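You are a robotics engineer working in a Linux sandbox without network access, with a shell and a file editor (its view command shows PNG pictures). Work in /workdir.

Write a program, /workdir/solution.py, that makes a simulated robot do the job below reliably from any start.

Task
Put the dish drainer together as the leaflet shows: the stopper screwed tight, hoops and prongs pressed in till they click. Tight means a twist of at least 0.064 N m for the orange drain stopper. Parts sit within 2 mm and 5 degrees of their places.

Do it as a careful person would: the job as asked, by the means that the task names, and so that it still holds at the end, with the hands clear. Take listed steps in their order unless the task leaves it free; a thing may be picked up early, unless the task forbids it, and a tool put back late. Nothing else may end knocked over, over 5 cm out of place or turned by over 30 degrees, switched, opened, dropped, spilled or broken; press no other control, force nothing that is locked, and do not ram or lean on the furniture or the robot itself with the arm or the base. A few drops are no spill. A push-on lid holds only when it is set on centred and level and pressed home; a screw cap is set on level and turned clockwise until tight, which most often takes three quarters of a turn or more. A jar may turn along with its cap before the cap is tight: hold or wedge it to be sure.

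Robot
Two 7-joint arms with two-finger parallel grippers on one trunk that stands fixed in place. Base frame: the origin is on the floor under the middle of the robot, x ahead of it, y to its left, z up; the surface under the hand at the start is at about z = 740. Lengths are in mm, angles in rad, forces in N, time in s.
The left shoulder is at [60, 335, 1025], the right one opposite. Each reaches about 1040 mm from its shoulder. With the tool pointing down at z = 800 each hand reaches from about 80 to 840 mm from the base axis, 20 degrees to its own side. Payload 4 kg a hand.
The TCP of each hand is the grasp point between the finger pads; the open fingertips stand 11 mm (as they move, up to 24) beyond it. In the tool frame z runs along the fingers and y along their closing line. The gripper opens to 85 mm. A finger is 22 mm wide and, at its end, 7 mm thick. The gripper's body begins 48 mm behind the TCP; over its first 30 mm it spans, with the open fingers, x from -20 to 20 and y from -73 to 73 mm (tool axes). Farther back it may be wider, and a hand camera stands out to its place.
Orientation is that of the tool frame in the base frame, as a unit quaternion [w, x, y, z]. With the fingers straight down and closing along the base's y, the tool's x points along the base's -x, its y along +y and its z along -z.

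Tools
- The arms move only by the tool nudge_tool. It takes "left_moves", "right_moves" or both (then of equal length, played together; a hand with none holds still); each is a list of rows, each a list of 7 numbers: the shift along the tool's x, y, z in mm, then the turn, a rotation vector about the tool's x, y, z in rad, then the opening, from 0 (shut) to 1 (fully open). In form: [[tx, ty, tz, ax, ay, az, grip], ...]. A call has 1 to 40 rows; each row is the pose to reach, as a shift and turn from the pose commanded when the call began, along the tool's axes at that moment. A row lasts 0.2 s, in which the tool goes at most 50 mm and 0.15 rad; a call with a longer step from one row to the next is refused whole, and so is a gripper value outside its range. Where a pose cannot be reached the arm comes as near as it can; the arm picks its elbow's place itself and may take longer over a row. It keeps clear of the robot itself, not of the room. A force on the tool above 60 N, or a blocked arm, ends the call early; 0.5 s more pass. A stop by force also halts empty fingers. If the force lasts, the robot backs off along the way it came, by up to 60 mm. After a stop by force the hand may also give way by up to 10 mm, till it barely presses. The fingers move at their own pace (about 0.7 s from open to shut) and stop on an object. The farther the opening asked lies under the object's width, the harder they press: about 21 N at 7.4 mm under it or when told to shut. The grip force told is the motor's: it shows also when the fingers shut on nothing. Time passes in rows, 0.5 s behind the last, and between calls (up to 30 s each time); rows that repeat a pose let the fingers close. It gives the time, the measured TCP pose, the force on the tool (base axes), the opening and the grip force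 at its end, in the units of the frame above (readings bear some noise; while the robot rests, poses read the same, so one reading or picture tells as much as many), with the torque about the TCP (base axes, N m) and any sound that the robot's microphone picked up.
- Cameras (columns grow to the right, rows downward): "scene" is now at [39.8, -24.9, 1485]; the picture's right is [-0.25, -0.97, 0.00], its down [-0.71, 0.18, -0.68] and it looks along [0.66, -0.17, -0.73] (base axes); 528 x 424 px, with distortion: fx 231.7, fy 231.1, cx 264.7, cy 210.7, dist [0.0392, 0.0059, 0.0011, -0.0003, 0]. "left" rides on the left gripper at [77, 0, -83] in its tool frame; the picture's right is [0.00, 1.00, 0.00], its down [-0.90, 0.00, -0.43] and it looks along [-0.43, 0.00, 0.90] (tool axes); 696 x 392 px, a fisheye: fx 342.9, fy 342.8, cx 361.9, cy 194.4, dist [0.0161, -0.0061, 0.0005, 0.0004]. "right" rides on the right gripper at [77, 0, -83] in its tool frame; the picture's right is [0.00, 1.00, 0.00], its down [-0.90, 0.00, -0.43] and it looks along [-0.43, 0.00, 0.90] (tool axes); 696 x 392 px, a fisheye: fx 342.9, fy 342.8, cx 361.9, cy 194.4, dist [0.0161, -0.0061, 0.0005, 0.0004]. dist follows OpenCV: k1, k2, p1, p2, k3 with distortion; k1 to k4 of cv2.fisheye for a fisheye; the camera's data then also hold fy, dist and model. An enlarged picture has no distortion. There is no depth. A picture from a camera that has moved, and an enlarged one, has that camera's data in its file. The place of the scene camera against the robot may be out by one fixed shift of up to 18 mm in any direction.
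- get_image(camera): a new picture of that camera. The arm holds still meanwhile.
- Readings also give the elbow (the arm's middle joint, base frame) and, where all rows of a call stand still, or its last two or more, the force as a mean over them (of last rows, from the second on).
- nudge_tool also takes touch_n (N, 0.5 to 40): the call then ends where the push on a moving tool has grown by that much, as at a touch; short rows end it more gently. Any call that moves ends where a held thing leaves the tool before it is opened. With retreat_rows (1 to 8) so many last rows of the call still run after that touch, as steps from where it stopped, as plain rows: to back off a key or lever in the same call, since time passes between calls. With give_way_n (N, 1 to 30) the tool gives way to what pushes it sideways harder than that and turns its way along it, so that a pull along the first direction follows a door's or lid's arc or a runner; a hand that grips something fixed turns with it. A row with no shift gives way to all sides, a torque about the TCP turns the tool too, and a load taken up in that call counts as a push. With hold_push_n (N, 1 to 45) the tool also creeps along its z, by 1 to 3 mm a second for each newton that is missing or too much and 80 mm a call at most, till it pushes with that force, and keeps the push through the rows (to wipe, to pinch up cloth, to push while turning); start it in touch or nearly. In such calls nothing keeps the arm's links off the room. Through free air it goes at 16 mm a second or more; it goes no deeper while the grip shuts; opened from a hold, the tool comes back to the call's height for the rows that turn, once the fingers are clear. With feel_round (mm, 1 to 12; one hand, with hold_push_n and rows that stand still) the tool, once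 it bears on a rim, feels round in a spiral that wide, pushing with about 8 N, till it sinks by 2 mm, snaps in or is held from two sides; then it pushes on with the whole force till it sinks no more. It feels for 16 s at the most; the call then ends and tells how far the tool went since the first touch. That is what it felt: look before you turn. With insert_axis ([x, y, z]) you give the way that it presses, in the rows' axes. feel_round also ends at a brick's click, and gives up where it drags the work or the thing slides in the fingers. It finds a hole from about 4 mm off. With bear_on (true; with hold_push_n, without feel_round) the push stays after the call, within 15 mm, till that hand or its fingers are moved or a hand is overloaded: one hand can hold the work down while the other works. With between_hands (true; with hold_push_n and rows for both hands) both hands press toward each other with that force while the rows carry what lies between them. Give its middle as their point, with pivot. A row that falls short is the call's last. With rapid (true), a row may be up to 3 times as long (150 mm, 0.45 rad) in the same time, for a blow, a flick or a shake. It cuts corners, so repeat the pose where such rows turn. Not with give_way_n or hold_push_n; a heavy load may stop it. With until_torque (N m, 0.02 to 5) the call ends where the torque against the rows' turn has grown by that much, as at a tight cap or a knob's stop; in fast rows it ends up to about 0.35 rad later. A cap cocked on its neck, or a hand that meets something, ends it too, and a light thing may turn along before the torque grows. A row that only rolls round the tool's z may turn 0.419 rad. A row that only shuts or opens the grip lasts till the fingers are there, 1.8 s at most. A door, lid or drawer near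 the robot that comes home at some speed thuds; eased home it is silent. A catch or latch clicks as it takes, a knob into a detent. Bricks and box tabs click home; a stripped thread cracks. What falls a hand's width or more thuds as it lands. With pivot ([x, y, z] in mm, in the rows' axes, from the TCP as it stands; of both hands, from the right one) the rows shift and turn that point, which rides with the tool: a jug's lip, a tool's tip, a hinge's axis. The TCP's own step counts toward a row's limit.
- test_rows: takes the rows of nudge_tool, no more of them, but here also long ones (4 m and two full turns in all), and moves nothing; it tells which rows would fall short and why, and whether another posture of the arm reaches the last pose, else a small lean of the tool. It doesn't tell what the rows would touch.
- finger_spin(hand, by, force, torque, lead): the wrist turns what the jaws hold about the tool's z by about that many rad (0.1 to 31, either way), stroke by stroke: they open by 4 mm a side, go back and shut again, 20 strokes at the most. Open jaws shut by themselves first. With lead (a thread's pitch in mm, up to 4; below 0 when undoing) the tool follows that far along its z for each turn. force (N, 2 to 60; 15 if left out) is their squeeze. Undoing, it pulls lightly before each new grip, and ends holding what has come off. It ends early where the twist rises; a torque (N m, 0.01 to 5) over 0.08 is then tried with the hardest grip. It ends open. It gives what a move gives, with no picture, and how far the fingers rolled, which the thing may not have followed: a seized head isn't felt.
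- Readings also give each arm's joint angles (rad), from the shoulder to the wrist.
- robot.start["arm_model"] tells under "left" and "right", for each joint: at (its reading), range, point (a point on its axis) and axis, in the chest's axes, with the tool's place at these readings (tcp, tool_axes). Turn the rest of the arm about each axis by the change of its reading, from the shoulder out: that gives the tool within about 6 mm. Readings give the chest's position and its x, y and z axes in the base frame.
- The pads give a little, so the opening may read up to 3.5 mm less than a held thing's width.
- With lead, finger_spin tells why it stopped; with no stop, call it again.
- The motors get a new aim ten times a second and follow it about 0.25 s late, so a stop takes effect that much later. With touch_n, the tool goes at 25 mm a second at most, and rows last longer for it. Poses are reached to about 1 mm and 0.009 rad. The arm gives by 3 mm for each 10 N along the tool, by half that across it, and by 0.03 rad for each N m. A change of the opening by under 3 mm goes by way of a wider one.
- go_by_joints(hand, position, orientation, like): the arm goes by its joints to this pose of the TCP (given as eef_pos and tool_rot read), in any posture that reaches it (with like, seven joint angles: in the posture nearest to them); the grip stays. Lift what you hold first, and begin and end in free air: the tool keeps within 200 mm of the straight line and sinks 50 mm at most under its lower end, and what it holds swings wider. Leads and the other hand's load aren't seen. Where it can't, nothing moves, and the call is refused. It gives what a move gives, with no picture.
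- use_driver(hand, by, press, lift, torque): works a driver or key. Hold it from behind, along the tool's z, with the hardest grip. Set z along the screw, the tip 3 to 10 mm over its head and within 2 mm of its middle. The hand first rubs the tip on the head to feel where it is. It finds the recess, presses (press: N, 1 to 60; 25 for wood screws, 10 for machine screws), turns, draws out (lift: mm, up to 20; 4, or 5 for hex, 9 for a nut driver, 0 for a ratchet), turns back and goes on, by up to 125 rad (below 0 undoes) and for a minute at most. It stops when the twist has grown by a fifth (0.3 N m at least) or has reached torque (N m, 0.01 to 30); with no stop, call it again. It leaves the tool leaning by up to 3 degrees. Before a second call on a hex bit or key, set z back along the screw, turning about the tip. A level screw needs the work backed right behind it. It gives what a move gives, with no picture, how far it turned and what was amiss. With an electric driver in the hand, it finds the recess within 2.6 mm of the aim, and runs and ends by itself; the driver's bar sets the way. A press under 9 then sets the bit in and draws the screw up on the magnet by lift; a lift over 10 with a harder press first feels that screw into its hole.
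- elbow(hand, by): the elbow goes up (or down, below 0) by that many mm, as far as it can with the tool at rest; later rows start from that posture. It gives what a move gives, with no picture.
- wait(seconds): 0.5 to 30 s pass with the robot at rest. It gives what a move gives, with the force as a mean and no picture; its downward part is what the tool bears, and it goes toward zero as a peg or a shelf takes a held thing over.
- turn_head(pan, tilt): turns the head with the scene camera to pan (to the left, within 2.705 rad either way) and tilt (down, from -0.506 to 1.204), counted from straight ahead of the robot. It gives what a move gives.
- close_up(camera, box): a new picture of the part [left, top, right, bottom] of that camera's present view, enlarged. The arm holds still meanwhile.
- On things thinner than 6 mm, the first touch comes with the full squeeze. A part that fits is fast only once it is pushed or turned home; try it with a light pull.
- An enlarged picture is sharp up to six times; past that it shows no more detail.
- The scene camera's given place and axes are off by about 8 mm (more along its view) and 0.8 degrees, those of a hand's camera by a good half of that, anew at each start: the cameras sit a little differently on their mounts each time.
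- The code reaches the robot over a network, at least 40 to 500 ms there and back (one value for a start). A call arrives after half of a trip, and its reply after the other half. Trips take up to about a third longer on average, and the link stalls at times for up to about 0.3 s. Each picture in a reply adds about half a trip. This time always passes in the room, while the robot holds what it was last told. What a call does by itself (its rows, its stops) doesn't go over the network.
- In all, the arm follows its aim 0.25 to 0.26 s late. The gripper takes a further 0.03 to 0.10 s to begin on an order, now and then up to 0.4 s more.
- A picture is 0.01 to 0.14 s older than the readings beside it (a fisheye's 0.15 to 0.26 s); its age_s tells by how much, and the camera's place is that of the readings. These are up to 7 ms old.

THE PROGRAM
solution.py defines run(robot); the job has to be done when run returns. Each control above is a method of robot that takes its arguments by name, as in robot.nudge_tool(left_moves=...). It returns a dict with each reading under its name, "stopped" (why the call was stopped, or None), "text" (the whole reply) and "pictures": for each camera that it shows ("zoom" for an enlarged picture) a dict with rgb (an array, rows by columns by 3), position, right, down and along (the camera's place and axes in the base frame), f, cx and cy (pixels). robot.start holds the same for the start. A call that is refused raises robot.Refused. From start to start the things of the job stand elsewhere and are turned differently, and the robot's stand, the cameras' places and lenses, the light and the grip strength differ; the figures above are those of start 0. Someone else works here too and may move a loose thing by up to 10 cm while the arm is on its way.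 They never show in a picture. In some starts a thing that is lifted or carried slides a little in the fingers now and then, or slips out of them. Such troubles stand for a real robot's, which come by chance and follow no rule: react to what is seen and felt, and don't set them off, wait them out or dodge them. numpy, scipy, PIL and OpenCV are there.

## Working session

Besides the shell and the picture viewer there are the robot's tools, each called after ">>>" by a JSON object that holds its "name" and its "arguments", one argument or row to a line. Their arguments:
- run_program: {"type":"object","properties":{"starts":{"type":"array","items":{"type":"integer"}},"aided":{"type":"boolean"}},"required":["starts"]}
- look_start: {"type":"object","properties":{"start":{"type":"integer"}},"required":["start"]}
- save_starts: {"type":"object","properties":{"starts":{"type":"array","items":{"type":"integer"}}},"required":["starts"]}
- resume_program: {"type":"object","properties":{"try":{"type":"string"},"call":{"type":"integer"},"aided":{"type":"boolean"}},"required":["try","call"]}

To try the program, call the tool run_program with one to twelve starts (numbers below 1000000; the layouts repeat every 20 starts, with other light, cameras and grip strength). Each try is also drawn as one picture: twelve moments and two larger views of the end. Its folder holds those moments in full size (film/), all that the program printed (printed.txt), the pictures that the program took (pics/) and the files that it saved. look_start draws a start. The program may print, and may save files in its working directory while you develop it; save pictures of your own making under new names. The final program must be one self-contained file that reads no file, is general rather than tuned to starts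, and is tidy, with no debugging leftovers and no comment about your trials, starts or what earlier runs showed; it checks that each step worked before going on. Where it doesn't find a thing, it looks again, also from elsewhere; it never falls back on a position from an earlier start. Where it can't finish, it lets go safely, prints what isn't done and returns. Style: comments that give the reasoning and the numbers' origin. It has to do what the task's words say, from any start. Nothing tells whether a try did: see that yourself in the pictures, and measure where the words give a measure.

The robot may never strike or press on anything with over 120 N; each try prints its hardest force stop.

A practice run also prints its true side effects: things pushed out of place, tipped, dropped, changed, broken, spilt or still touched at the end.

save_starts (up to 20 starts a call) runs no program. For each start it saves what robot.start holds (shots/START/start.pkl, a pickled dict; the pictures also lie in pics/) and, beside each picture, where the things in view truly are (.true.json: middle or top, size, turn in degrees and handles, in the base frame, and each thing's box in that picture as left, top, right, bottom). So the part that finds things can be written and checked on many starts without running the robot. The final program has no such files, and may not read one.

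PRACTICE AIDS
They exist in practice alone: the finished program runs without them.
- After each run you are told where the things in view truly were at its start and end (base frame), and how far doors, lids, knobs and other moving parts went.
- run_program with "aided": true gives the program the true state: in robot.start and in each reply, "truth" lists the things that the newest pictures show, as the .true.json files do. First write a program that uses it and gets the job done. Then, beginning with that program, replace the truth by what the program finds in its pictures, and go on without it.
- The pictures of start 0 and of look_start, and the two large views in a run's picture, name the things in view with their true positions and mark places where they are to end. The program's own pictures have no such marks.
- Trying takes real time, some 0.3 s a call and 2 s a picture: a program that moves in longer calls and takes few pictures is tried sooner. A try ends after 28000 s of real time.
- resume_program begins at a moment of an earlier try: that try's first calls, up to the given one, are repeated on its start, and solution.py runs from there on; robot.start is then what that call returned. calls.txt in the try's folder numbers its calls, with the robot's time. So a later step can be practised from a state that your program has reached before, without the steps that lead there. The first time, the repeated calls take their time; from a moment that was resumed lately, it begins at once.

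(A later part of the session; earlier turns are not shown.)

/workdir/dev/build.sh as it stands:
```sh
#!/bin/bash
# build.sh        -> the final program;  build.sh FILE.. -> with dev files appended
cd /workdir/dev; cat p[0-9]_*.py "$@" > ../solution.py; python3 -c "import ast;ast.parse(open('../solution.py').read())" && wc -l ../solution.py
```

```bash
cd /workdir; cat dev/p3_find.py dev/p4_arm.py
```

```text
# ---------------------------------------------------------------------------- finding the parts

UPRIGHT, ON_EDGE, FLAT_ON, INVERTED = (turn(v * math.pi / 2) for v in (0 * X, X, Y, 2 * X))
SELF_STANDING = (STOPPER, HOLDER)       # the others stand only in a stand or socket


class Silhouettes:
    """Where each view shows a colour, projected onto the table under a box of the room."""

    STEP, RIM = 2.0, 130.0

    def __init__(self, shots, colour, low, high, known):
        self.corner, self.z = low[:2] - self.RIM, low[2]
        self.views = []
        for shot in shots:
            image = np.dstack([shot.colour(colour), shot.colour('black')])
            image, valid = shot.plan_view(image, self.corner, (high - low)[:2] + 2 * self.RIM, self.z, self.STEP, known)
            valid[[0, -1]] = valid[:, [0, -1]] = False
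            # Thin parts must not fall between the probes; a black stand may hide a part's foot.
            black = 0.55 * image[..., 1]
            on, round_it = (np.maximum(c, black) for c in (cv2.dilate(image[..., 0], np.ones((3, 3))), image[..., 0]))
            # Views from afar count less.
            eye = shot.frame[:3, 3]
            spots = self.corner + self.STEP * np.moveaxis(np.indices(valid.shape), 0, -1)
            sight = valid * ramp(np.linalg.norm(spots - eye[:2], axis=-1) / (eye[2] - self.z), 2.2, 0.9)
            self.views.append((eye, np.dstack([on * sight, round_it * sight, sight]).astype(np.float32)))

    def spots(self, eye, points):
        drop = (eye[2] - self.z) / np.maximum(eye[2] - points[..., 2:], 1)
        return (eye[:2] - self.corner + (points[..., :2] - eye[:2]) * drop) / self.STEP

    @staticmethod
    def read(image, spots):
        at = np.moveaxis(spots + 0.5, -1, 0).astype(np.intp)
        return np.moveaxis(image.reshape(-1, 3)[np.ravel_multi_index(at, image.shape[:2], 'clip')], -1, 0)

    def agreed(self, points):
        """The share of the views that see each point which show the colour there."""
        on, _, sight = sum(self.read(image, self.spots(eye, points)) for eye, image in self.views)
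        return on / np.maximum(sight, 1.6)

    def match(self, points):
        """For each set of points: the colour on them less that 4 mm outside their outline."""
        total, count = np.zeros(len(points)), np.zeros(len(points))
        ways = circle(1.0, n=12)[:, :2]
        for eye, image in self.views:
            rows = self.read(image, self.spots(eye, points[:, :6]))[2].any(1)
            spots = self.spots(eye, points[rows])
            outmost = np.take_along_axis(spots, (ways @ spots.transpose(0, 2, 1)).argmax(2)[..., None], 1)
            on, _, seen = self.read(image, spots).mean(2)
            _, round_it, seen_round = self.read(image, outmost + ways * 4 / self.STEP).mean(2)
            # Glare can spoil a view, so none counts for less than nothing.
            total[rows] += np.maximum((2 * on - seen) * seen_round - round_it * seen, 0)
            count[rows] += seen * seen_round
        return total / np.maximum(count, 1.6)


def guesses(model, shots, low, high, known):
    """Poses at which the model's colour is found on it but not round it, the likeliest first.

    Random poses through coloured spots of the room are scored, and the better ones are bred."""
    views = Silhouettes(shots, model.colour, low, high, known)
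    grid = np.stack(np.meshgrid(*(np.arange(a + 2, b, 5.0) for a, b in zip(low, high)), indexing='ij'), -1)
    patches, count = label(views.agreed(grid) > 0.66, np.ones((3, 3, 3)))
    if not count:
        return []
    # A wide patch of the colour, like the leaflet or the floor, gets few more tries than a part.
    sizes = np.bincount(patches.ravel())[patches].ravel()
    chance = (patches.ravel() > 0) * np.minimum(sizes / 30, (sizes / 30) ** -0.7)
    random = np.random.default_rng(0)
    inside = random.choice(skin(model.pieces, 3.0, -1.0), 32) - model.centre
    ways = unit(random.normal(size=(60, 3)) / np.ptp(model.corners, axis=0))
    hull = model.corners[np.unique((ways @ model.corners.T).argmax(1))] - model.centre
    probes = np.vstack([inside, hull - unit(hull)])

    def foot(R):
        return (R[:, 2] @ hull.T).min(1)

    def score(R, p):
        height = foot(R) + p[:, 2] - low[2]
        odd = ramp(height, -2, -8) + 0.1 * ramp(height, BOARD, 20) + 0.1 * ramp(height, 20, 60)     # sunk, afloat
        odd += 0.03 * (R[:, 2, 2] < 0.95) + (R[:, 2, 2] < -0.5) * (model not in SELF_STANDING)  # fallen, on its head
        return views.match(probes @ R.transpose(0, 2, 1) + p[:, None]) - odd

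    n = int(np.clip(chance.sum() * 40, 6000, 40000))
    rests = np.array([UPRIGHT, UPRIGHT, UPRIGHT, ON_EDGE, ON_EDGE, FLAT_ON, INVERTED])[:, :3, :3]
    R = Rotation.from_rotvec(np.outer(random.uniform(0, 2 * math.pi, n), Z)).as_matrix() @ random.choice(rests, n)
    any_way = np.arange(n) % 4 == 0
    R[any_way] = Rotation.random(any_way.sum(), random_state=0).as_matrix()
    p = random.choice(grid.reshape(-1, 3), n, p=chance / chance.sum())
    p -= np.einsum('nij,nj->ni', R, random.choice(inside, n))
    p[:, 2] = np.where(any_way, p[:, 2], low[2] + random.uniform(0, BOARD, n) - foot(R))
    value = np.concatenate([score(R[k:k + 4000], p[k:k + 4000]) for k in range(0, n, 4000)])
    for keep, spread in zip((800, 500, 300, 200, 150, 100), (6, 5, 4, 3, 2, 1)):
        # Only the best pose of each place and attitude lives on, so that no part crowds out another.
        order = np.argsort(-value)
        kind = np.c_[p / 12, 2 * R[:, 2, 2], 2 * abs(R[:, 0, 0 if not model.round else 2])].round()
        best = order[np.sort(np.unique(kind[order], axis=0, return_index=True)[1])[:keep]]
        R, p, value = R[best], p[best], value[best]
        for k in range(12):
            free = (1, 1, 1) if k % 2 else (0, 0, 1)      # every other step keeps it resting as it is
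            R1 = Rotation.from_rotvec(random.normal(0, spread / model.radius, p.shape) * free).as_matrix() @ R
            p1 = p + random.normal(0, 0.6 * spread, p.shape) * (1, 1, free[0])
            value1 = score(R1, p1)
            better = value1 > value
            R[better], p[better], value[better] = R1[better], p1[better], value1[better]
    found = []
    for k in np.argsort(-value):
        T = pose(R[k], p[k]) @ shift(-model.centre)
        near = [other for other, _ in found if np.linalg.norm(apply(T - other, model.centre)) < 20]
        if value[k] > 0.3 and len(near) < 4 and all(model.apart(T, other) > 10 for other in near):
            found.append((T, value[k]))
    return found


def sharpest(shots, point, count=4):
    """The views that show the point in most detail."""
    showing = [s for s in shots if s.within(s.project(point), 15) and s.pick(s.cover(), s.project(point)) > 1e5]
    return sorted(showing, key=lambda s: np.linalg.norm(s.frame[:3, 3] - point) / s.f[0])[:count]


def upright(T):
    return T[2, 2] > 0.9999


def fit_part(model, T, shots, others, spread=4.0):
    """Fit a part that is within about `spread` mm of T; one that stands upright stays so."""
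    turning = spread / model.radius
    rising, tipping = (0.7, FLAT) if upright(T) else (spread / 2, turning)
    reaches = (1.5 * spread, spread, spread / 2, 1.2)
    return refine(model, T, shots, (spread, spread, rising, tipping, tipping, turning), reaches, others)


def variants(model, guess, table):
    """Poses that look much like the guess from afar, each with a bonus for how usual it is."""
    found = [(guess, 0.0), (guess @ shift(model.centre) @ INVERTED @ shift(-model.centre), 0.0)]
    if model not in SELF_STANDING:
        found = [(T, bonus) for T, bonus in found if T[2, 2] > -0.5]
    for T, _ in list(found):
        if T[2, 2] > 0.9:
            T = nudged(T, np.r_[0, 0, 0, rotvec(swing(T[:3, 2], Z))], model.centre)
            heights = (0.0, BOARD) if model in SELF_STANDING else (BOARD,)
            found += [(shift(0, 0, table + h - T[2, 3]) @ T, 0.05 if model in SELF_STANDING else 0.25)
                      for h in heights if abs(table + h - T[2, 3]) < 12] + [(T, 0.02)]
    return found


def find_parts(model, count, shots, low, high, known):
    """Up to `count` parts of this kind in a box over the table: the guesses whose edges fit."""
    fits = []
    for guess, value in guesses(model, shots, low, high, known)[:6 + 4 * count]:
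        views = sharpest(shots, apply(guess, model.centre))
        for T, bonus in variants(model, guess, low[2]) if len(views) > 1 else ():
            T, share = fit_part(model, T, views, known)
            if share > 0.4:
                fits.append((share + value + bonus, T))
    found = []
    for _, T in sorted(fits, key=lambda fit: -fit[0]):
        if all(np.linalg.norm(apply(T - other.pose, model.centre)) > 20 for other in found):
            found.append(Thing(model, T))
    return found[:count]


def find_board(board, model, places, parts, shots, table):
    """The board under the parts of one kind that stand in its places, or None.

    Which place a part has, and which way round, is told by where the black stands show."""
    def shown(colour, spots):
        seen = [(s.within(s.project(spots)), s.pick(s.colour(colour), s.project(spots))) for s in shots]
        return sum(ok * value for ok, value in seen) / np.maximum(sum(ok for ok, _ in seen), 1)

    def likeness(T):
        stands = apply(T, [piece.mean(0) for piece in board.pieces[1:]])
        return shown('wood', apply(T, 0.8 * board.pieces[0])).mean() - shown('wood', stands).mean()

    tries = [T @ half @ inv(place) for kind, T in parts for half in model.turns for place in places
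             if kind is model and upright(T) and abs(T[2, 3] - table - BOARD) < 3]
    return Thing(board, max(tries, key=likeness)) if tries else None


# ---------------------------------------------------------------------------- the arm
# Link lengths and joint ranges are those of the right arm's arm_model, less a margin.

SHOULDER = np.array([60.0, -335.0, 1025.0])
UPPER_ARM, FOREARM, HAND = 420.8, 314.4, 309.5
REACH = 723.0           # from the shoulder to the wrist, with the elbow still bent by 0.35
JOINT_LOW = np.array([-2.9, 0.05, -2.9, 0.35, -2.6, 0.2, -2.85])
JOINT_HIGH = np.array([2.9, 2.1, 2.9, 2.4, 2.6, 1.95, 2.85])
DOWN = turn(Y * math.pi)
GIVE = np.array([0.15, 0.15, 0.3])      # mm per N, along the tool's axes
ROW_SHIFT, ROW_TURN = 45.0, 0.14      # a row may have 50 mm and 0.15 rad


def joints_for(T):
    """The joint angles that put the tool at T with the elbow up, or None if the arm is too short."""
    def frame(R, about_z, about_y):
        return R @ (turn(Z * about_z) @ turn(Y * about_y))[:3, :3]

    def polar(v):
        return math.atan2(v[1], v[0]), math.acos(np.clip(v[2], -1, 1))

    wrist = T[:3, 3] - HAND * T[:3, 2] - SHOULDER
    span = np.linalg.norm(wrist)
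    if not UPPER_ARM - FOREARM < span < UPPER_ARM + FOREARM:
        return None
    u = wrist / span
    up = unit(Z - u * u[2])
    along = (UPPER_ARM ** 2 - FOREARM ** 2 + span ** 2) / (2 * span)
    elbow = along * u + math.sqrt(UPPER_ARM ** 2 - along ** 2) * up
    q1, q2 = polar(elbow / UPPER_ARM)
    R = frame(np.eye(3), q1, q2)
    q3, q4 = polar(R.T @ unit(wrist - elbow))
    R = frame(R, q3, q4)
    q5, q6 = polar(R.T @ T[:3, 2])
    q7, _ = polar(-frame(R, q5, q6).T @ T[:3, 0])
    return np.array([q1, q2, -q3, q4, -q5, q6, -q7])


def reachable(T):
    q = joints_for(T)
    return q is not None and (q >= JOINT_LOW).all() and (q <= JOINT_HIGH).all()


def within_reach(T):
    """T, drawn level toward the shoulder if the arm is too short for it."""
    wrist = T[:3, 3] - HAND * T[:3, 2] - SHOULDER
    beyond = math.hypot(*wrist[:2]) - math.sqrt(max(REACH ** 2 - wrist[2] ** 2, 0))
    return shift(-max(beyond, 0) * unit(wrist * (1, 1, 0))) @ T


def hand_pose(position, lean, yaw):
    """Fingers down and turned by yaw (0: camera toward the robot); the wrist leans to (x, y)."""
    return shift(position) @ turn((-lean[1], lean[0], 0)) @ turn(Z * yaw) @ DOWN


def lean_and_yaw(T):
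    lean = swing(-Z, T[:3, 2])
    return np.cross(rotvec(lean), Z)[:2], yaw_of(inv(lean) @ T @ DOWN)


def wrapped(a):
    return (a + math.pi) % (2 * math.pi) - math.pi


def route(A, B):
    """Poses from A to B, turning that way round which keeps the wrist off its stop."""
    (lean_a, yaw_a), (lean_b, yaw_b) = lean_and_yaw(A), lean_and_yaw(B)

    def path(by):
        turning = abs(by) + np.linalg.norm(lean_b - lean_a)
        n = int(max(np.linalg.norm(B[:3, 3] - A[:3, 3]) / 40, turning / 0.13)) + 1
        return [within_reach(hand_pose(A[:3, 3] + s * (B[:3, 3] - A[:3, 3]), lean_a + s * (lean_b - lean_a),
                                       yaw_a + s * by)) for s in np.linspace(0, 1, n + 1)]

    def wrist_travel(poses):
        return np.abs(np.diff([joints_for(T)[6] for T in poses])).sum()

    short = wrapped(yaw_b - yaw_a)
    return min(path(short), path(short - math.copysign(2 * math.pi, short)), key=wrist_travel)[1:]


def read_pose(reply, side):
    w, x, y, z = reply[side + '_tool_rot']
    return pose(Rotation.from_quat([x, y, z, w]).as_matrix(), reply[side + '_eef_pos'])


def rows_through(start, poses, grip, shift_limit=ROW_SHIFT, turn_limit=ROW_TURN):
    """Rows of nudge_tool for straight moves from start through the poses."""
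    rows, last = [], start
    for T in poses:
        step = inv(last) @ T
        by, about = step[:3, 3], rotvec(step)
        n = int(max(np.linalg.norm(by) / shift_limit, np.linalg.norm(about) / turn_limit)) + 1
        for s in np.arange(1, n + 1) / n:
            M = inv(start) @ last @ shift(s * by) @ turn(s * about)
            rows.append([*map(float, M[:3, 3]), *map(float, rotvec(M)), float(grip)])
        last = T
    return rows


class Arm:
    """The right arm, with its camera."""

    def __init__(self, robot):
        self.robot, self.reply = robot, robot.start
        self.opening = FULL_OPENING
        self.bias = np.eye(4)       # from the TCP's reading to the place that the camera's data give
        self.lens, self.tint = np.eye(4), 1.0
        self.optics = Shot(robot.start['pictures']['right'], FULL_OPENING)
        self.snaps = 0

    def call(self, control, **arguments):
        self.reply = getattr(self.robot, control)(**arguments)
        self.snaps += sum(line.count('snap') + line.count('click')
                          for line in self.reply['text'].split('\n') if line.startswith('heard'))
        return self.reply['stopped']

    @property
    def tool(self):
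        return read_pose(self.reply, 'right') @ self.bias

    @property
    def gap(self):
        return self.reply['right_finger_gap']

    @property
    def force(self):
        return np.array(self.reply['right_wrist_force'], float)

    def play(self, rows, **options):
        return self.call('nudge_tool', right_moves=rows, **options)

    def still(self, count):
        return [[0.0] * 6 + [self.opening / FULL_OPENING]] * count

    def move(self, *poses, step=ROW_SHIFT, **options):
        """Straight through the poses; returns why the move was stopped, or None."""
        poses = list(poses)
        while poses:
            # One call takes 40 rows; under half a turn its rotation vectors stay unambiguous.
            start, count = self.tool, 1
            while (count < len(poses) and np.linalg.norm(rotvec(inv(start) @ poses[count])) < 2.9
                   and len(rows_through(start, poses[:count + 1], 0, step)) < 39):
                count += 1
            rows = rows_through(start, poses[:count], self.opening / FULL_OPENING, step)
            poses = poses[count - (len(rows) > 39):]
            stopped = self.play(rows[:39] + rows[:39][-1:], **options)
            if stopped:
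                return stopped
        return None

    def miss(self, T):
        """How far the tool is from T, in mm; 0.01 rad count as 1 mm."""
        off = inv(self.tool) @ T
        return max(np.linalg.norm(off[:3, 3]), 100 * np.linalg.norm(rotvec(off)))

    def settle(self, T, within=0.8):
        """The joints stick and slip by about 1 mm, so the aim is repeated till it is met."""
        for _ in range(4):
            if self.miss(T) > within:
                self.move(T, touch_n=8)

    def relax(self):
        """Give way to what presses on the tool, so that the arm doesn't spring when it lets go."""
        for _ in range(3):
            if np.linalg.norm(self.force) > 3:
                T = self.tool
                self.move(T @ shift(GIVE * (T[:3, :3].T @ self.force)))

    def open_to(self, gap):
        self.opening = float(np.clip(gap, 0, FULL_OPENING))
        self.play(self.still(2))

    def shot(self, picture):
        shot = Shot(picture, self.gap, self.lens, self.tint)
        self.bias = inv(read_pose(self.reply, 'right')) @ shot.tool
        return shot

    def picture(self):
        return self.shot(self.robot.get_image(camera='right')['pictures']['right'])

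    def close_up(self, points, least=120):
        """An enlarged square picture that holds the points, at least `least` pixels of the view."""
        uv = self.optics.pixels(apply(inv(self.tool @ MOUNT @ self.lens), points))
        size = np.array([self.optics.width, self.optics.height])
        side = int(np.clip(np.ptp(uv, axis=0).max() + 24, least, size.min()))
        corner = np.clip((uv.min(0) + uv.max(0) - side) / 2, 0, size - side).astype(int).tolist()
        reply = self.robot.close_up(camera='right', box=corner + [c + side for c in corner])
        return self.shot(reply['pictures']['zoom'])

    def look(self, points):
        """The whole view and a close-up, taken again if the arm crept between the two."""
        for _ in range(3):
            shots = [self.picture(), self.close_up(points)]
            if np.linalg.norm(apply(shots[0].tool - shots[1].tool, 60 * Z)) < 0.6:
                break
        return shots
```

```bash
cd /workdir; cat dev/p5_plan.py
```

```text
# ---------------------------------------------------------------------------- the scene

TABLE = 740.0       # from the task; the base's fitted pose gives it more exactly
TRAVEL = 128.0      # the hand and its load travel this high; a prong in its stand reaches 105


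class Scene:
    """What is known to be where."""

    def __init__(self):
        self.base = None
        self.fitted = []        # the parts that are in place, with poses in the base's frame
        self.loose = []
        self.boards = {}
        self.shots = []         # the views of the last survey

    @property
    def table(self):
        return TABLE if self.base is None else self.base[2, 3]

    def parts(self, without=None):
        return ([Thing(model, self.base @ T) for model, T in self.fitted]
                + [part for part in self.loose if part is not without])

    def replace(self, part, *by):
        self.loose = [other for other in self.loose if other is not part] + list(by)

    def points(self, without=None):
        things = [Thing(BASE, self.base), *self.boards.values(), *self.parts(without)]
        return np.vstack([apply(T, model.skin) for model, T in things])

    def trespass(self, T):
        """How many mm the hand at T stands out toward the leaflet or the wall on the right.

        The leaflet leans back by 27 degrees, is 265 high, and may begin right behind the base."""
        x, y, z = (apply(T, HAND_CORNERS) - (0, 0, self.table)).T
        back = T[0, 3] + 40
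        if self.base is not None:
            back = max(back, apply(self.base, BASE.corners)[:, 0].max() + 15)
        return max(((x - back - 0.5 * z) * (z < 290)).max(), min(T[1, 3] - 120, -680) - y.min(), 0)

    def strain(self, T):
        """The cost of a pose of the tool; infinite if the arm can't take it."""
        q = joints_for(T)
        wrist = T[:3, 3] - HAND * T[:3, 2]
        if q is None or wrist[0] < 170:     # that is where the trunk begins
            return math.inf
        room = min((q - JOINT_LOW).min(), (JOINT_HIGH - q).min())
        return math.inf if room < 0 else angle(T[:3, 2], -Z) ** 2 + max(0.3 - room, 0) + self.trespass(T) / 40

    def raised(self, T, load=(), height=TRAVEL):
        """T, lifted till the hand and its load (points in the tool frame) are that high."""
        lowest = apply(T, np.vstack([HAND_CORNERS, *load]))[:, 2].min()
        return shift(0, 0, max(self.table + height - lowest, 0)) @ T

    def free(self, T, gap, points, margin):
        """Whether the hand can come straight down to T without meeting the table or the points."""
        boxes = hand_boxes(gap)
        boxes += np.where(np.arange(len(boxes)) < 4, margin, margin + 3)[:, None, None] * np.array([-1, 1])
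        up = np.where(abs(T[2, :3]) < 1e-6, 1e-6, T[2, :3])
        for box in boxes:
            corners = apply(T, block(*box))
            low, high = corners.min(0), corners.max(0)
            if low[2] < self.table - 1:
                return False
            near = points[(points > low).all(1) & (points[:, :2] < high[:2]).all(1)]
            # The heights of the hand at which each point is between each pair of the box's sides.
            heights = (apply(inv(T), near)[:, :, None] - box) / up[:, None]
            if (heights.max(2).min(1) > np.maximum(heights.min(2).max(1), 0)).any():
                return False
        return True

    def bare_spots(self, near, radius):
        """Places of bare table with that much room round them, nearest first and well apart."""
        corner, step = np.array([200.0, -750.0]), 5.0
        views = [s.plan_view(s.colour('wood'), corner, (500, 1000), self.table, step) for s in self.shots]
        wood = sum(v * valid for v, valid in views) / np.maximum(sum(valid for _, valid in views), 1) > 0.5
        taken = np.clip(((self.points()[:, :2] - corner) / step).astype(int), 0, np.array(wood.shape) - 1)
        wood[tuple(taken.T)] = wood[[0, -1]] = wood[:, [0, -1]] = False
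        room = step * cv2.distanceTransform(wood.astype(np.uint8), cv2.DIST_L2, 5)
        found = []
        for spot in sorted(corner + step * np.argwhere(room > min(radius, 0.9 * room.max())),
                           key=lambda p: np.linalg.norm(p - near[:2])):
            if all(np.linalg.norm(spot - other) > 90 for other in found):
                found.append(spot)
        return found[:3]


# ---------------------------------------------------------------------------- planning a grip

# tool: the tool's pose in the part's frame.  width: the part's, between the pads.
Grasp = namedtuple('Grasp', 'tool width cost')
# Where the gripped point lies on the pad (across it, and from its tip), and that place's cost.
PAD_SPOTS = ((0, 14, 0.0), (0, 7, 0.2), (4, 5.5, 0.4), (-4, 5.5, 0.4), (7, 4, 0.7), (-7, 4, 0.7), (0, 2, 1.0))


def grasps(point, closing, width, cost=0.0):
    """Grasps of one point, with the hand anywhere round the line along which it closes."""
    toward = X if closing is Z else -Z
    frame = pose(np.stack([np.cross(closing, toward), closing, toward], 1), point)
    return [Grasp(frame @ turn(Y * tilt) @ shift(-across, 0, depth - fingertip(width)), width,
                  cost + extra + 0.5 * min(abs(tilt), 1))
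            for tilt in np.arange(-165, 181, 15) * DEG for across, depth, extra in PAD_SPOTS]


# The first point of each part is the one for a part that stands upright.
GRASPS = {model: sorted(itertools.chain(*lists), key=lambda grasp: grasp.cost) for model, lists in {
    STOPPER: [grasps((0, 0, 20.5), Y, 25.5), grasps((0, 0, 14), Z, 28, 1.0)],
    PRONG: [grasps((0, 0, 74), Y, 13), grasps((0, 0, 48), Y, 13.5, 0.6)],
    HOOP: [grasps((0, 0, 80), Y, 8), grasps((40, 0, 48), X, 8, 1.0), grasps((-40, 0, 48), X, 8, 1.0)],
    HOLDER: [grasps((0, 0, 59), X, 48), grasps((0, 0, 36), X, 48, 0.5), grasps((22.7, 0, 36), Z, 72, 1.0)],
    DIVIDER: [grasps((0, 0, 87), Y, 2.4), grasps((0, 0, 80), X, 26, 1.0), grasps((0, 0, 56), X, 41.6, 1.5)],
}.items()}

# pose: the part's, where the hand goes to.  gap: the opening on the way in or out.
Stop = namedtuple('Stop', 'cost pose gap')


def turnings(model, T):
    """The poses in which the part looks as it does at T; a round one's begin with y level."""
    if model.round and abs(T[2, 2]) < 0.95:
        level = unit(np.cross(Z, T[:3, 2]))
        T = pose(np.stack([np.cross(level, T[:3, 2]), level, T[:3, 2]], 1), T[:3, 3])
    return [T @ S for S in model.turns]


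def best_stop(scene, model, poses, grasp, points, gaps, now):
    """The cheapest of the part's poses at which the hand fits, with this grasp; or None.

    `gaps` are the openings to try, as room beside the part.  `now` is where the tool is."""
    options = []
    for P in poses:
        T = P @ grasp.tool
        if T[2, 2] < -0.45 and abs(T[2, 1]) < 0.5:      # leaning 63 degrees at most, closing about level
            cost = scene.strain(T)
            if cost < math.inf:
                top = scene.raised(T, [apply(inv(grasp.tool), model.corners)])
                short = np.linalg.norm(within_reach(top) - top)
                if short < 15:
                    options.append((cost + short / 30 + 0.02 * (1 - T[:3, 0] @ now[:3, 0]), P))
    found = []
    for cost, P in sorted(options, key=lambda option: option[0]):
        if found and cost > min(stop.cost for stop in found):
            break
        T = P @ grasp.tool
        if scene.free(T, grasp.width, points, 1.0):
            for k, (room, margin) in enumerate(gaps):
                gap = min(grasp.width + 2 * room, FULL_OPENING)
                if scene.free(T, gap, points, margin):
                    found.append(Stop(cost + 0.25 * k, P, gap))
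                    break
    return min(found, key=lambda stop: stop.cost, default=None)


# Room beside the part and margin to other things: ample if that can be had, else tight.
PICK_GAPS = ((8, 6.0), (8, 2.5), (4, 1.5), (2.2, 0.8))
DROP_GAPS = ((5, 5.0), (2.2, 0.8))


def plan_pick(scene, part, targets, now):
    """The cheapest (grasp, stop) to pick the part up so that it can go to one of the targets."""
    model, points = part.model, scene.points(without=part)
    poses, best, limit = turnings(*part), None, math.inf
    for grasp in GRASPS[model]:
        if grasp.cost >= limit:
            break
        if not clears_itself(model, grasp):
            continue
        pick = best_stop(scene, model, poses, grasp, points, PICK_GAPS, now)
        if pick and grasp.cost + pick.cost < limit:
            drop = best_stop(scene, model, targets, grasp, points, DROP_GAPS, pick.pose @ grasp.tool)
            if drop and grasp.cost + pick.cost + drop.cost < limit:
                best, limit = (grasp, pick), grasp.cost + pick.cost + drop.cost
    return best


def clears_itself(model, grasp):
    """Whether nothing of the hand but the pads' faces meets the part."""
    points = apply(inv(grasp.tool), model.skin)[:, None]
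    boxes = hand_boxes(grasp.width + 4)
    return not ((points > boxes[:, :, 0]) & (points < boxes[:, :, 1])).all(2).any()


def view_pose(scene, point, yaw, slant, distance, load):
    """A pose from which the camera sees the point, as near to that yaw and slant as may be.

    The slant is the hand's lean toward the camera's side.  The point is seen 0.2 rad above the
    picture's middle, clear of the fingers, and so from 14 degrees more than the slant."""
    aim = apply(MOUNT, distance * np.array([0, -math.sin(0.2), math.cos(0.2)]))
    best, limit = None, math.inf
    changes = itertools.product(np.arange(-5, 6) * 0.15, np.arange(-5, 6) * 0.15, (0, 0.4, -0.4, 0.8, -0.8))
    for change in sorted(changes, key=lambda c: math.hypot(c[0], c[1], c[2] / 2)):
        cost = 4 * math.hypot(change[0], change[1], change[2] / 2)
        if cost > limit:
            break
        lean = change[:2] - slant * np.array([math.cos(yaw + change[2]), math.sin(yaw + change[2])])
        if np.linalg.norm(lean) < 0.9:
            T = scene.raised(hand_pose(point, lean, yaw + change[2]) @ shift(-aim), load)
            cost += scene.strain(T)
            if cost < limit:
                best, limit = T, cost
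    return best
```

```bash
cd /workdir; cat dev/p6_job.py; cat dev/debug.py
```

```text
# ---------------------------------------------------------------------------- the job

# Each part's place in the base's frame, in the leaflet's order.  The stopper's is where its
# thread begins: three turns of 2 mm take it down onto its gasket.
STEPS = ([Thing(STOPPER, shift(*DRAIN, 12.2))]
         + [Thing(PRONG, shift(*p, FLOOR)) for p in PRONG_SOCKETS]
         + [Thing(HOOP, shift(x, -35, FLOOR) @ turn(Z * math.pi / 2)) for x, _ in HOOP_SOCKETS[::2]]
         + [Thing(HOLDER, shift(*SEAT, FLOOR)), Thing(DIVIDER, shift(*SEAT, FLOOR + 2.5))])
SCREWED_HOME = shift(*DRAIN, DRAIN_TOP - 11.6)
# How far above its place a part meets the mouth of what it goes into.
MOUTH = {STOPPER: DRAIN_TOP - 12.2, PRONG: PRONG_TOP - FLOOR, HOOP: HOOP_TOP - FLOOR,
         HOLDER: SEAT_TOP - FLOOR, DIVIDER: 72 - 2.5}
# The ways a part can be put down to be gripped anew, the one nearest to upright first.
RESTS = {STOPPER: (UPRIGHT, FLAT_ON), PRONG: (FLAT_ON,), HOOP: (ON_EDGE,), DIVIDER: (ON_EDGE,),
         HOLDER: (UPRIGHT, ON_EDGE, FLAT_ON)}
LEFT_PARK = (340, 580, 1120)    # beside the left shoulder, out of the right arm's way
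YAWS = (-0.6, -2.7, -4.8)       # a third of a turn apart, within the wrist's range


class Surprise(Exception):
    """Things are not as the last look showed them."""


def up(height):
    return shift(0, 0, height)


class Job:
    def __init__(self, robot):
        self.arm, self.scene = Arm(robot), Scene()
        self.held = None        # the part in the fingers, with its pose in the tool frame
        self.width = 0.0        # the gap at which it was gripped
        self.lost_at = None     # where the hand was when a part left it
        self.calibrated = False

    # ------------------------------------------------------------------ moving

    @property
    def load(self):
        return [apply(self.held.pose, self.held.model.corners)] if self.held else []

    @property
    def carried(self):
        return [Thing(self.held.model, self.arm.tool @ self.held.pose)] if self.held else []

    def check_grip(self):
        if self.held and self.arm.gap < 0.5 * self.width:
            name, self.held, self.lost_at = self.held.model.name, None, self.arm.tool[:3, 3]
            raise Surprise(f'the {name} has left the fingers')

    def move(self, *poses, **options):
        """A move through what should be free air."""
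        stopped = self.arm.move(*poses, **options)
        self.check_grip()
        if stopped:
            raise Surprise(f'a move was stopped: {stopped}')

    def rise(self):
        """Straight up to the travel height; slowly at first, out of a stand or past a neighbour."""
        T = self.arm.tool
        height = self.scene.raised(T, self.load)[2, 3] - T[2, 3]
        if height > 3:
            steps = [h for h in (4, 10, 16, 22, 30, 45, 75, 105) if h < height] + [height]
            self.move(*[within_reach(up(h) @ T) for h in steps])

    def travel(self, T):
        """To the travel height over T."""
        self.rise()
        path = route(self.arm.tool, within_reach(self.scene.raised(T, self.load)))
        self.move(*[within_reach(self.scene.raised(P, self.load)) for P in path])

    def lower(self, T):
        """Down to T from above it, feeling for anything in the way."""
        height = self.arm.tool[2, 3] - T[2, 3]
        self.move(*[within_reach(up(h) @ T) for h in np.arange(0, max(height, 1), 25)[::-1]], touch_n=8)

    def views(self, point, distance, slant, yaws=YAWS, zoom=0):
        """Pictures of a place from all round, beginning at the side that the hand is on."""
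        poses = [view_pose(self.scene, point, yaw, slant, distance, self.load) for yaw in yaws]
        poses = [T for T in poses if T is not None]
        shots = []
        for T in poses[::-1] if self.arm.reply['right_joint angles'][6] < 0 else poses:
            self.travel(T)
            self.arm.play(self.arm.still(1))
            shots.append(self.arm.close_up(point + block(*[(-zoom, zoom)] * 3)) if zoom else self.arm.picture())
        return shots

    # ------------------------------------------------------------------ looking

    def find_base(self):
        """Look over the table till the base is seen; the first time, calibrate the camera on it."""
        arm, scene = self.arm, self.scene
        first = (480, -240) if scene.base is None else scene.base[:2, 3]
        for place in (first, first, (550, 50), (550, -520), (380, -240), (680, -240)):
            shots = self.views(np.r_[place, scene.table], 480, 0.0, (-0.4, -3.1))
            if not self.calibrated:
                arm.tint = tint_of(shots, scene.table)
            for T in base_candidates([s.corrected(arm.lens, arm.tint) for s in shots], scene.table)[:2]:
                if self.measure_base(T):
                    return
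        raise Surprise('the base is not to be seen')

    def measure_base(self, T):
        arm, scene = self.arm, self.scene
        if self.calibrated:
            shots = self.views(T[:3, 3], 330, 0.1, (lean_and_yaw(arm.tool)[1],))
            T, share = fit_base(T, shots[0], self.carried) if shots else (T, 0)
        else:
            shots = self.views(T[:3, 3], 300, 0.3, (-0.3, -1.4, -2.5, -3.6, -4.8))
            lens, T, shares = calibrate((base_candidates(shots, scene.table) + [T])[0], shots)
            share = shares.min() if len(shots) > 3 else 0
            if share > 0.55:
                arm.lens, self.calibrated = lens, True
        if share > 0.55:
            scene.base, scene.shots = T, [s.corrected(arm.lens, arm.tint) for s in shots]
        return share > 0.55

    def survey(self, wide):
        """Find the loose parts: on both sides of the base, and wherever one was lost."""
        scene = self.scene
        self.arm.opening = FULL_OPENING     # the fingers hide least when they are wide apart
        self.find_base()
        middle = scene.base[:3, 3]
        places = [middle + (-50, 320, 0), middle + (-50, -290, 0)]
        if wide:
            places += [middle + (dx, dy, 0) for dx, dy in ((-200, -450), (120, -450), (-200, 0), (0, 520))]
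        if self.lost_at is not None or scene.fitted:
            places.append(middle)
        if self.lost_at is not None:
            places.append(np.r_[self.lost_at[:2], scene.table])
        for place in sorted(places, key=lambda p: -p[1]):
            scene.shots += self.views(place, 380, 0.25)
        low, high = np.r_[150, middle[1] - 620, scene.table], middle + (260, 680, 115)
        scene.loose = []
        for model in (PRONG, DIVIDER, STOPPER, HOLDER, HOOP):
            count = sum(s.model is model for s in STEPS) - sum(s.model is model for s in scene.fitted)
            if count:
                scene.loose += find_parts(model, count, scene.shots, low, high, scene.parts())
        for board, model, places in BOARDS:
            found = find_board(board, model, places, scene.loose, scene.shots, scene.table)
            if found:
                scene.boards[board] = found

    def study(self, part):
        """The part as close, slanting views show it, or None if it isn't there."""
        model, scene = part.model, self.scene
        centre = apply(part.pose, model.centre)
        self.arm.opening = FULL_OPENING
        shots = self.views(centre, 250, 0.45, zoom=model.radius + 15)
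        low, high = np.r_[centre[:2] - 70, scene.table], np.r_[centre[:2] + 70, scene.table + 115]
        found = find_parts(model, 1, shots, low, high, scene.parts(without=part))
        scene.replace(part, *found)
        return found[0] if found else None

    def track_base(self, shots, near):
        """Fit the base anew: it slides easily.  The fit is best at its point `near`."""
        scene = self.scene
        others = scene.parts() + self.carried
        T, share = refine(BASE, scene.base, shots, (3, 3, 1, 0.003, 0.003, 0.02), (4, 2, 1.2, 0.8), others,
                          centre=near)
        if share < 0.6:
            T, share = fit_base(scene.base, shots[0], others)
        if share < 0.6:
            raise Surprise('the base is not where it was')
        scene.base = pose(turn(Z * yaw_of(T))[:3, :3], (0, 0, 0))
        scene.base[:3, 3] = apply(T, near) - apply(scene.base, near)

    def track_held(self, shots):
        """Fit the part in the fingers.  The flat pads let it slide and turn only in their plane,
        though a hoop can roll about its wire, too."""
        model, T = self.held
        tool = shots[0].tool
        grip = apply(inv(T), (0, 0, fingertip(self.width) - 10))
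        sigma = (2.5, 0.5, 3, 0.03 if model is HOOP else 0.012, 0.06, 0.03 if model is HOOP else 0.01)
        best, best_share = None, 0.0
        for slid, turned in itertools.product((0, 8, -8), (0, 0.15, -0.15, 0.3, -0.3)):
            start = tool @ nudged(T, np.array([0, 0, slid, 0, turned, 0]), grip)
            P, share = refine(model, start, shots, sigma, (5, 3, 1.5, 1, 0.8), self.scene.parts(), tool, grip)
            if share > best_share:
                best, best_share = P, share
            if share > 0.7:
                break
        if best_share < 0.4:
            raise Surprise(f'the {model.name} is not seen in the fingers')
        self.held = Thing(model, inv(tool) @ best)

    # ------------------------------------------------------------------ picking up

    def in_socket(self, T, step):
        """Whether a part at T has its foot in the step's socket."""
        off = inv(self.scene.base @ step.pose) @ step.model.alike(T, self.scene.base @ step.pose)
        return (math.hypot(*off[:2, 3]) < 4 and off[2, 3] < MOUTH[step.model] - 1.5
                and np.linalg.norm(rotvec(off)) < 0.3)

    def targets(self, step, near):
        """Lists of poses to bring a part to: its place, else ever less upright on the table."""
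        model, scene = step.model, self.scene
        yield turnings(model, scene.base @ step.pose)
        spots = scene.bare_spots(near, model.radius + 45)
        for rest in RESTS[model]:
            T = rest @ shift(-model.centre)
            T = up(scene.table - model.lowest(T)) @ T
            halves = (0, math.pi) if rest is not UPRIGHT else (0,)
            yield [shift(*spot, 0) @ turn(Z * yaw) @ T @ turn(Z * half) for spot in spots
                   for yaw in np.arange(0, 360, 30) * DEG for half in halves]

    def choose(self, step):
        """A part for this step and how to grip it.  One that has fallen goes first."""
        model, scene = step.model, self.scene
        parts = [part for part in scene.loose if part.model is model]
        for part in sorted(parts, key=lambda p: (not self.in_socket(p.pose, step), upright(p.pose),
                                                 np.linalg.norm(p.pose[:3, 3] - SHOULDER))):
            if model in SELF_STANDING or not upright(part.pose):
                part = self.study(part)
                if part is None:
                    continue
            for targets in self.targets(step, part.pose[:3, 3]):
                plan = plan_pick(scene, part, targets, self.arm.tool)
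                if plan:
                    return (part, *plan)
        raise Surprise(f'no {model.name} is seen where it can be gripped')

    def take(self, step):
        arm, scene = self.arm, self.scene
        part, grasp, stop = self.choose(step)
        model, T = part.model, stop.pose
        self.rise()
        arm.opening = stop.gap
        self.travel(T @ grasp.tool)
        # Look from the travel height, and again from just over the part if that is much lower.
        top = apply(T, model.corners)[:, 2].max() - scene.table
        for height in [TRAVEL] + [top + 15] * (top < TRAVEL - 50):
            if height < TRAVEL:
                self.lower(scene.raised(T @ grasp.tool, height=height))
            fit, share = fit_part(model, T, [arm.close_up(apply(T, model.corners))], scene.parts(without=part))
            if share < 0.5:
                raise Surprise(f'the {model.name} is not where it was')
            T = model.alike(fit, T)
        goal = T @ grasp.tool
        self.lower(up(12) @ goal)
        arm.settle(up(12) @ goal)
        if arm.move(goal, step=3, touch_n=5):
            arm.relax()
            if arm.miss(goal) > 4:
                raise Surprise(f'the fingers met something over the {model.name}')
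        arm.open_to(0)
        scene.replace(part)
        if abs(arm.gap - grasp.width) > max(1.5, 0.2 * grasp.width):
            arm.open_to(stop.gap)
            raise Surprise(f'the fingers did not close on the {model.name}')
        # Closing has centred the part between the pads; along them it is where it was seen.
        off = inv(arm.tool) @ goal
        self.held, self.width = Thing(model, shift(off[0, 3], 0, off[2, 3]) @ inv(grasp.tool)), arm.gap

    # ------------------------------------------------------------------ putting in

    def release(self, gap):
        self.arm.relax()
        part, self.held = self.carried[0], None
        self.arm.open_to(gap)
        return part

    def deliver(self, step):
        """Bring the held part to its place and fasten it (True), or put it down (False)."""
        model, scene = step.model, self.scene
        if self.in_socket(self.carried[0].pose, step):
            return self.fasten(step, self.width + 4.4)
        self.rise()
        grasp = Grasp(inv(self.held.pose), self.width, 0.0)
        for k, targets in enumerate(self.targets(step, self.arm.tool[:3, 3])):
            stop = best_stop(scene, model, targets, grasp, scene.points(), DROP_GAPS, self.arm.tool)
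            if stop and k == 0:
                self.insert(step, stop.pose)
                return self.fasten(step, stop.gap)
            if stop:
                self.put_down(stop)
                return False
        raise Surprise(f'there is no room for the {model.name}')

    def put_down(self, stop):
        arm = self.arm
        self.travel(stop.pose @ inv(self.held.pose))
        self.track_held([arm.picture()])
        goal = self.held.model.alike(stop.pose, self.carried[0].pose) @ inv(self.held.pose)
        self.lower(up(BOARD + 6) @ goal)
        arm.move(up(-5) @ goal, step=1.5, touch_n=3)
        self.check_grip()
        self.scene.loose.append(self.release(stop.gap))
        self.rise()

    def aim(self, step):
        """Look at the held part and its socket together; returns the tool's pose for its place."""
        model, scene = step.model, self.scene
        socket = apply(scene.base @ step.pose, model.corners.clip(max=(99, 99, 0))) + Z * MOUTH[model]
        shots = self.arm.look(np.vstack([socket - 15, socket + 15, apply(self.carried[0].pose, model.corners)]))
        self.track_held(shots)
        self.track_base(shots, step.pose[:3, 3])
        place = scene.base @ step.pose
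        if model is DIVIDER:        # it goes by the holder, which has play in its seat
            seat = scene.base @ STEPS[-2].pose
            holder, share = refine(HOLDER, seat, shots, (1, 1, 0.5, 0.005, 0.005, 0.015), (2, 1.2, 0.8), self.carried)
            if share > 0.4:
                place = holder @ inv(seat) @ place
        return model.alike(place, self.carried[0].pose) @ inv(self.held.pose)

    def insert(self, step, place):
        """Bring the part's foot into its socket."""
        arm, mouth = self.arm, MOUTH[step.model]
        self.travel(place @ inv(self.held.pose))
        goal = self.aim(step)
        for attempt in range(4):
            self.lower(up(mouth + 9) @ goal)
            for _ in range(3):
                last, goal = goal, self.aim(step)
                arm.settle(up(mouth + 5) @ goal, 0.6)
                if step.model.apart(goal @ self.held.pose, last @ self.held.pose) < 2 and arm.miss(up(mouth + 5) @ goal) < 2:
                    break
            deep = up(mouth - min(mouth, 20)) @ goal
            arm.move(deep, step=1.5, touch_n=4)
            self.check_grip()
            if attempt and arm.tool[2, 3] - goal[2, 3] > mouth - min(0.5 * mouth, 9):
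                arm.play(arm.still(2), hold_push_n=6, feel_round=3, insert_axis=(-arm.tool[2, :3]).tolist())
                self.check_grip()
            if arm.tool[2, 3] - goal[2, 3] < mouth - min(0.5 * mouth, 9):
                return
            self.move(up(10) @ arm.tool)
        raise Surprise(f'the {step.model.name} does not go in')

    def fasten(self, step, gap):
        arm, scene, model = self.arm, self.scene, step.model
        snaps = arm.snaps
        if model is STOPPER:
            self.screw()
            step = Thing(model, SCREWED_HOME)
        else:
            height = (self.carried[0].pose - scene.base @ step.pose)[2, 3]
            if height > 15:
                arm.move(up(8 - height) @ arm.tool, step=4, touch_n=6)
            arm.move(up(-min(height, 15) - 12) @ arm.tool, step=1.5, touch_n=19 if model in (PRONG, HOOP) else 6)
            self.check_grip()
            self.release(gap)
        self.rise()
        T = model.alike(scene.base @ step.pose, scene.base @ step.pose)
        shots = arm.look(apply(T, model.corners))
        fit, share = refine(model, T, shots, (1, 1, 3, 0.03, 0.03, 0.02), (3, 2, 1.2, 0.8), scene.parts())
        print('   fastened', model.name, 'snaps', arm.snaps - snaps, 'share', round(share, 2), np.round((inv(T) @ fit)[:3, 3], 1))
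        scene.fitted.append(step)
        return True

    def screw(self):
        arm, scene = self.arm, self.scene
        for stroke in range(14):
            axis = scene.base @ STEPS[0].pose
            start, arc = arm.tool, []
            while len(arc) < 21:
                T = axis @ turn(-Z * 0.135 * (len(arc) + 1)) @ inv(axis) @ start
                if not reachable(T) or abs(joints_for(T)[6] - joints_for((arc or [start])[-1])[6]) > 1:
                    break
                arc.append(T)
            if len(arc) > 2:
                stopped = arm.play(rows_through(start, arc, 0), hold_push_n=5, until_torque=0.06)
                self.check_grip()
                print('   stroke', round(wrapped(yaw_of(start) - yaw_of(arm.tool)), 2), arm.tool[:3, 3].round(1), stopped, np.round([arm.call('wait', seconds=0.5) or arm.reply['right_torque'][2] for _ in range(5)], 2))
                if stopped:
                    break
                if len(arc) == 21:
                    continue
            part = self.release(self.width + 16)
            self.regrip(part.pose[2, 3])
        self.release(self.width + 16)

    def regrip(self, height):
        arm, scene = self.arm, self.scene
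        self.track_base(arm.look(apply(scene.base @ STEPS[0].pose, block((-40, 40), (-40, 40), (0,)))), STEPS[0].pose[:3, 3])
        axis = scene.base @ STEPS[0].pose
        axis[2, 3] = height
        grasp = GRASPS[STOPPER][0]
        tool = grasp.tool @ shift(0, 0, -7)
        poses = [P @ tool for P in turnings(STOPPER, axis) if reachable(P @ tool)]
        goal = max(poses, key=lambda T: joints_for(T)[6])
        self.move(*route(arm.tool, goal))
        arm.settle(goal)
        arm.open_to(0)
        self.held, self.width = Thing(STOPPER, inv(arm.tool) @ axis), arm.gap

    # ------------------------------------------------------------------ the whole

    def install(self, step):
        for attempt in range(10):
            try:
                if self.held is None:
                    self.take(step)
                if self.deliver(step):
                    self.lost_at = None
                    return True
            except Surprise as surprise:
                print(f'Looking again: {surprise}.')
                self.recover(attempt)
        return False

    def recover(self, attempt):
        self.arm.relax()
        if self.held:
            self.find_base()
        else:
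            self.rise()
            self.survey(wide=attempt > 1)

    def work(self):
        left = read_pose(self.arm.reply, 'left')
        self.arm.call('nudge_tool', left_moves=rows_through(left, [pose(left[:3, :3], LEFT_PARK)], 1.0))
        self.survey(wide=False)
        for step in STEPS:
            self.install(step)


def run(robot):
    Job(robot).work()


# ======== dev only
import pickle, time as _time, traceback, builtins
_LOG = open('log.txt', 'w')
_STATE = dict(t=0.0, pic=0, truth={}, rec=[], depth=0, calls=0)
def log(*a):
    builtins.print(f'[{_STATE["calls"]:4d} {_STATE["t"]:6.1f}]', *a, file=_LOG, flush=True)
def print(*a):
    log('PRINT', *a)
    if not str(a[0]).startswith('  '): builtins.print(f'[{_STATE["calls"]} {_STATE["t"]:.0f}s]', *a)
def _p(T, m=None):
    c = T[:3, 3] if m is None else apply(T, m.centre)
    return f'{np.round(c, 1).tolist()} tilt {angle(T[:3, 2], Z if m else -Z) / DEG:.1f} yaw {(yaw_of(T) if m else lean_and_yaw(T)[1]) / DEG:.1f}'
def _truth(m, T):
    c = apply(T, m.centre); best = None
    for t in _STATE['truth']:
        if m.name in t['name'] and 'board' not in t['name'] and (best is None or np.linalg.norm(c - t['centre']) < np.linalg.norm(c - best['centre'])): best = t
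    return '' if best is None else f' | err {np.round(c - best["centre"], 1).tolist()} true tilt {best.get("tilt")} yaw {best.get("yaw")}'
class _Proxy:
    def __init__(self, robot):
        self._r = robot; self.start = robot.start; self.Refused = robot.Refused
    def __getattr__(self, name):
        f = getattr(self._r, name)
        def g(**k):
            o = f(**k); _STATE['calls'] += 1
            if 'truth' in o and o.get('pictures'): _STATE['truth'] = o['truth'] or []
            for p in o.get('pictures', {}).values():
                p['call'] = _STATE['calls']
            if 't' in o:
                _STATE['t'] = o['t']
            if 'right_eef_pos' in o and name != 'wait':
                opts = {a: b for a, b in k.items() if 'moves' not in a and a != 'insert_axis'}
                heard = [l for l in o['text'].split('\n') if l.startswith('heard') or l.startswith('felt') or 'short' in l]
                log('    ', name[:5], len(k.get('right_moves', [])), opts or '', _p(read_pose(o, 'right')), 'F', o['right_wrist_force'], 'gap', o['right_finger_gap'], 'q7', o['right_joint angles'][6], o['stopped'] or '', heard or '')
            return o
        return g
_shot_init = Shot.__init__
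def _init(self, picture, gap, *a):
    _shot_init(self, picture, gap, *a); self.call = picture.get('call', 0)
Shot.__init__ = _init
_refine = refine
def refine(model, T, shots, sigma, reaches, others=(), axes=np.eye(4), centre=None):
    P, q = _refine(model, T, shots, sigma, reaches, others, axes, centre)
    if not _STATE['depth']:
        log('  fit', model.name, 'pics', [s.call for s in shots], 'q %.2f' % q, 'moved %.1f' % np.linalg.norm(apply(P - T, model.corners), axis=1).max(), _p(P, model), _truth(model, P))
        _STATE['rec'].append(dict(model=model.name, T=T, P=P, q=q, sigma=sigma, reaches=reaches, axes=axes, centre=centre, others=[(m.name, U) for m, U in others],
                                  shots=[(s.call, s.gap, inv(s.given) @ s.frame, s.tint) for s in shots]))
    return P, q
_find_parts = find_parts
def find_parts(model, count, shots, low, high, known):
    _STATE['depth'] += 1; t = _time.process_time()
    F = _find_parts(model, count, shots, low, high, known); _STATE['depth'] -= 1
    log('find', model.name, len(F), 'of', count, 'pics', [s.call for s in shots], '%.1fs' % (_time.process_time() - t))
    for f in F: log('     ', _p(f.pose, model), _truth(model, f.pose) if len(shots) < 4 else '')
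    _STATE['rec'].append(dict(find=model.name, count=count, low=low, high=high, others=[(m.name, U) for m, U in known], found=[f.pose for f in F],
                              shots=[(s.call, s.gap, inv(s.given) @ s.frame, s.tint) for s in shots]))
    return F
_calibrate = calibrate
def calibrate(T, shots):
    r = _calibrate(T, shots); log('calibrate', np.round(r[0][:3, 3], 1), np.round(rotvec(r[0]), 4), _p(r[1], BASE), np.round(r[2], 2), _truth(BASE, r[1])); return r
_plan_pick = plan_pick
def plan_pick(scene, part, targets, now):
    t = _time.process_time(); r = _plan_pick(scene, part, targets, now)
    log('plan', part.model.name, _p(part.pose, part.model), len(targets), '%.1fs' % (_time.process_time() - t), None if r is None else f'grasp {np.round(r[0].tool[:3, 3], 1).tolist()} tilt {angle(r[0].tool[:3, 2], -Z) / DEG:.0f} cost {r[0].cost:.2f} pick {r[1].cost:.2f} gap {r[1].gap}')
    return r
for _n in ('survey', 'find_base', 'study', 'take', 'deliver', 'insert', 'fasten', 'put_down', 'screw', 'recover', 'install', 'finish', 'press', 'inspect'):
    if hasattr(Job, _n):
        def _wrap(f, n):
            def g(self, *a, **k):
                log('==', n, *[x.model.name for x in a if isinstance(x, Thing)]); return f(self, *a, **k)
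            return g
        setattr(Job, _n, _wrap(getattr(Job, _n), _n))
_run = run
def run(robot):
    try: _run(_Proxy(robot))
    except Exception: log(traceback.format_exc()); builtins.print(traceback.format_exc()[-1500:])
    finally: pickle.dump(_STATE['rec'], open('rec.pkl', 'wb')); log('END')
```

```bash
cd /workdir; cp solution.py dev/old_collect_solution.py; dev/build.sh debug.py
```

```text
1687 ../solution.py
```

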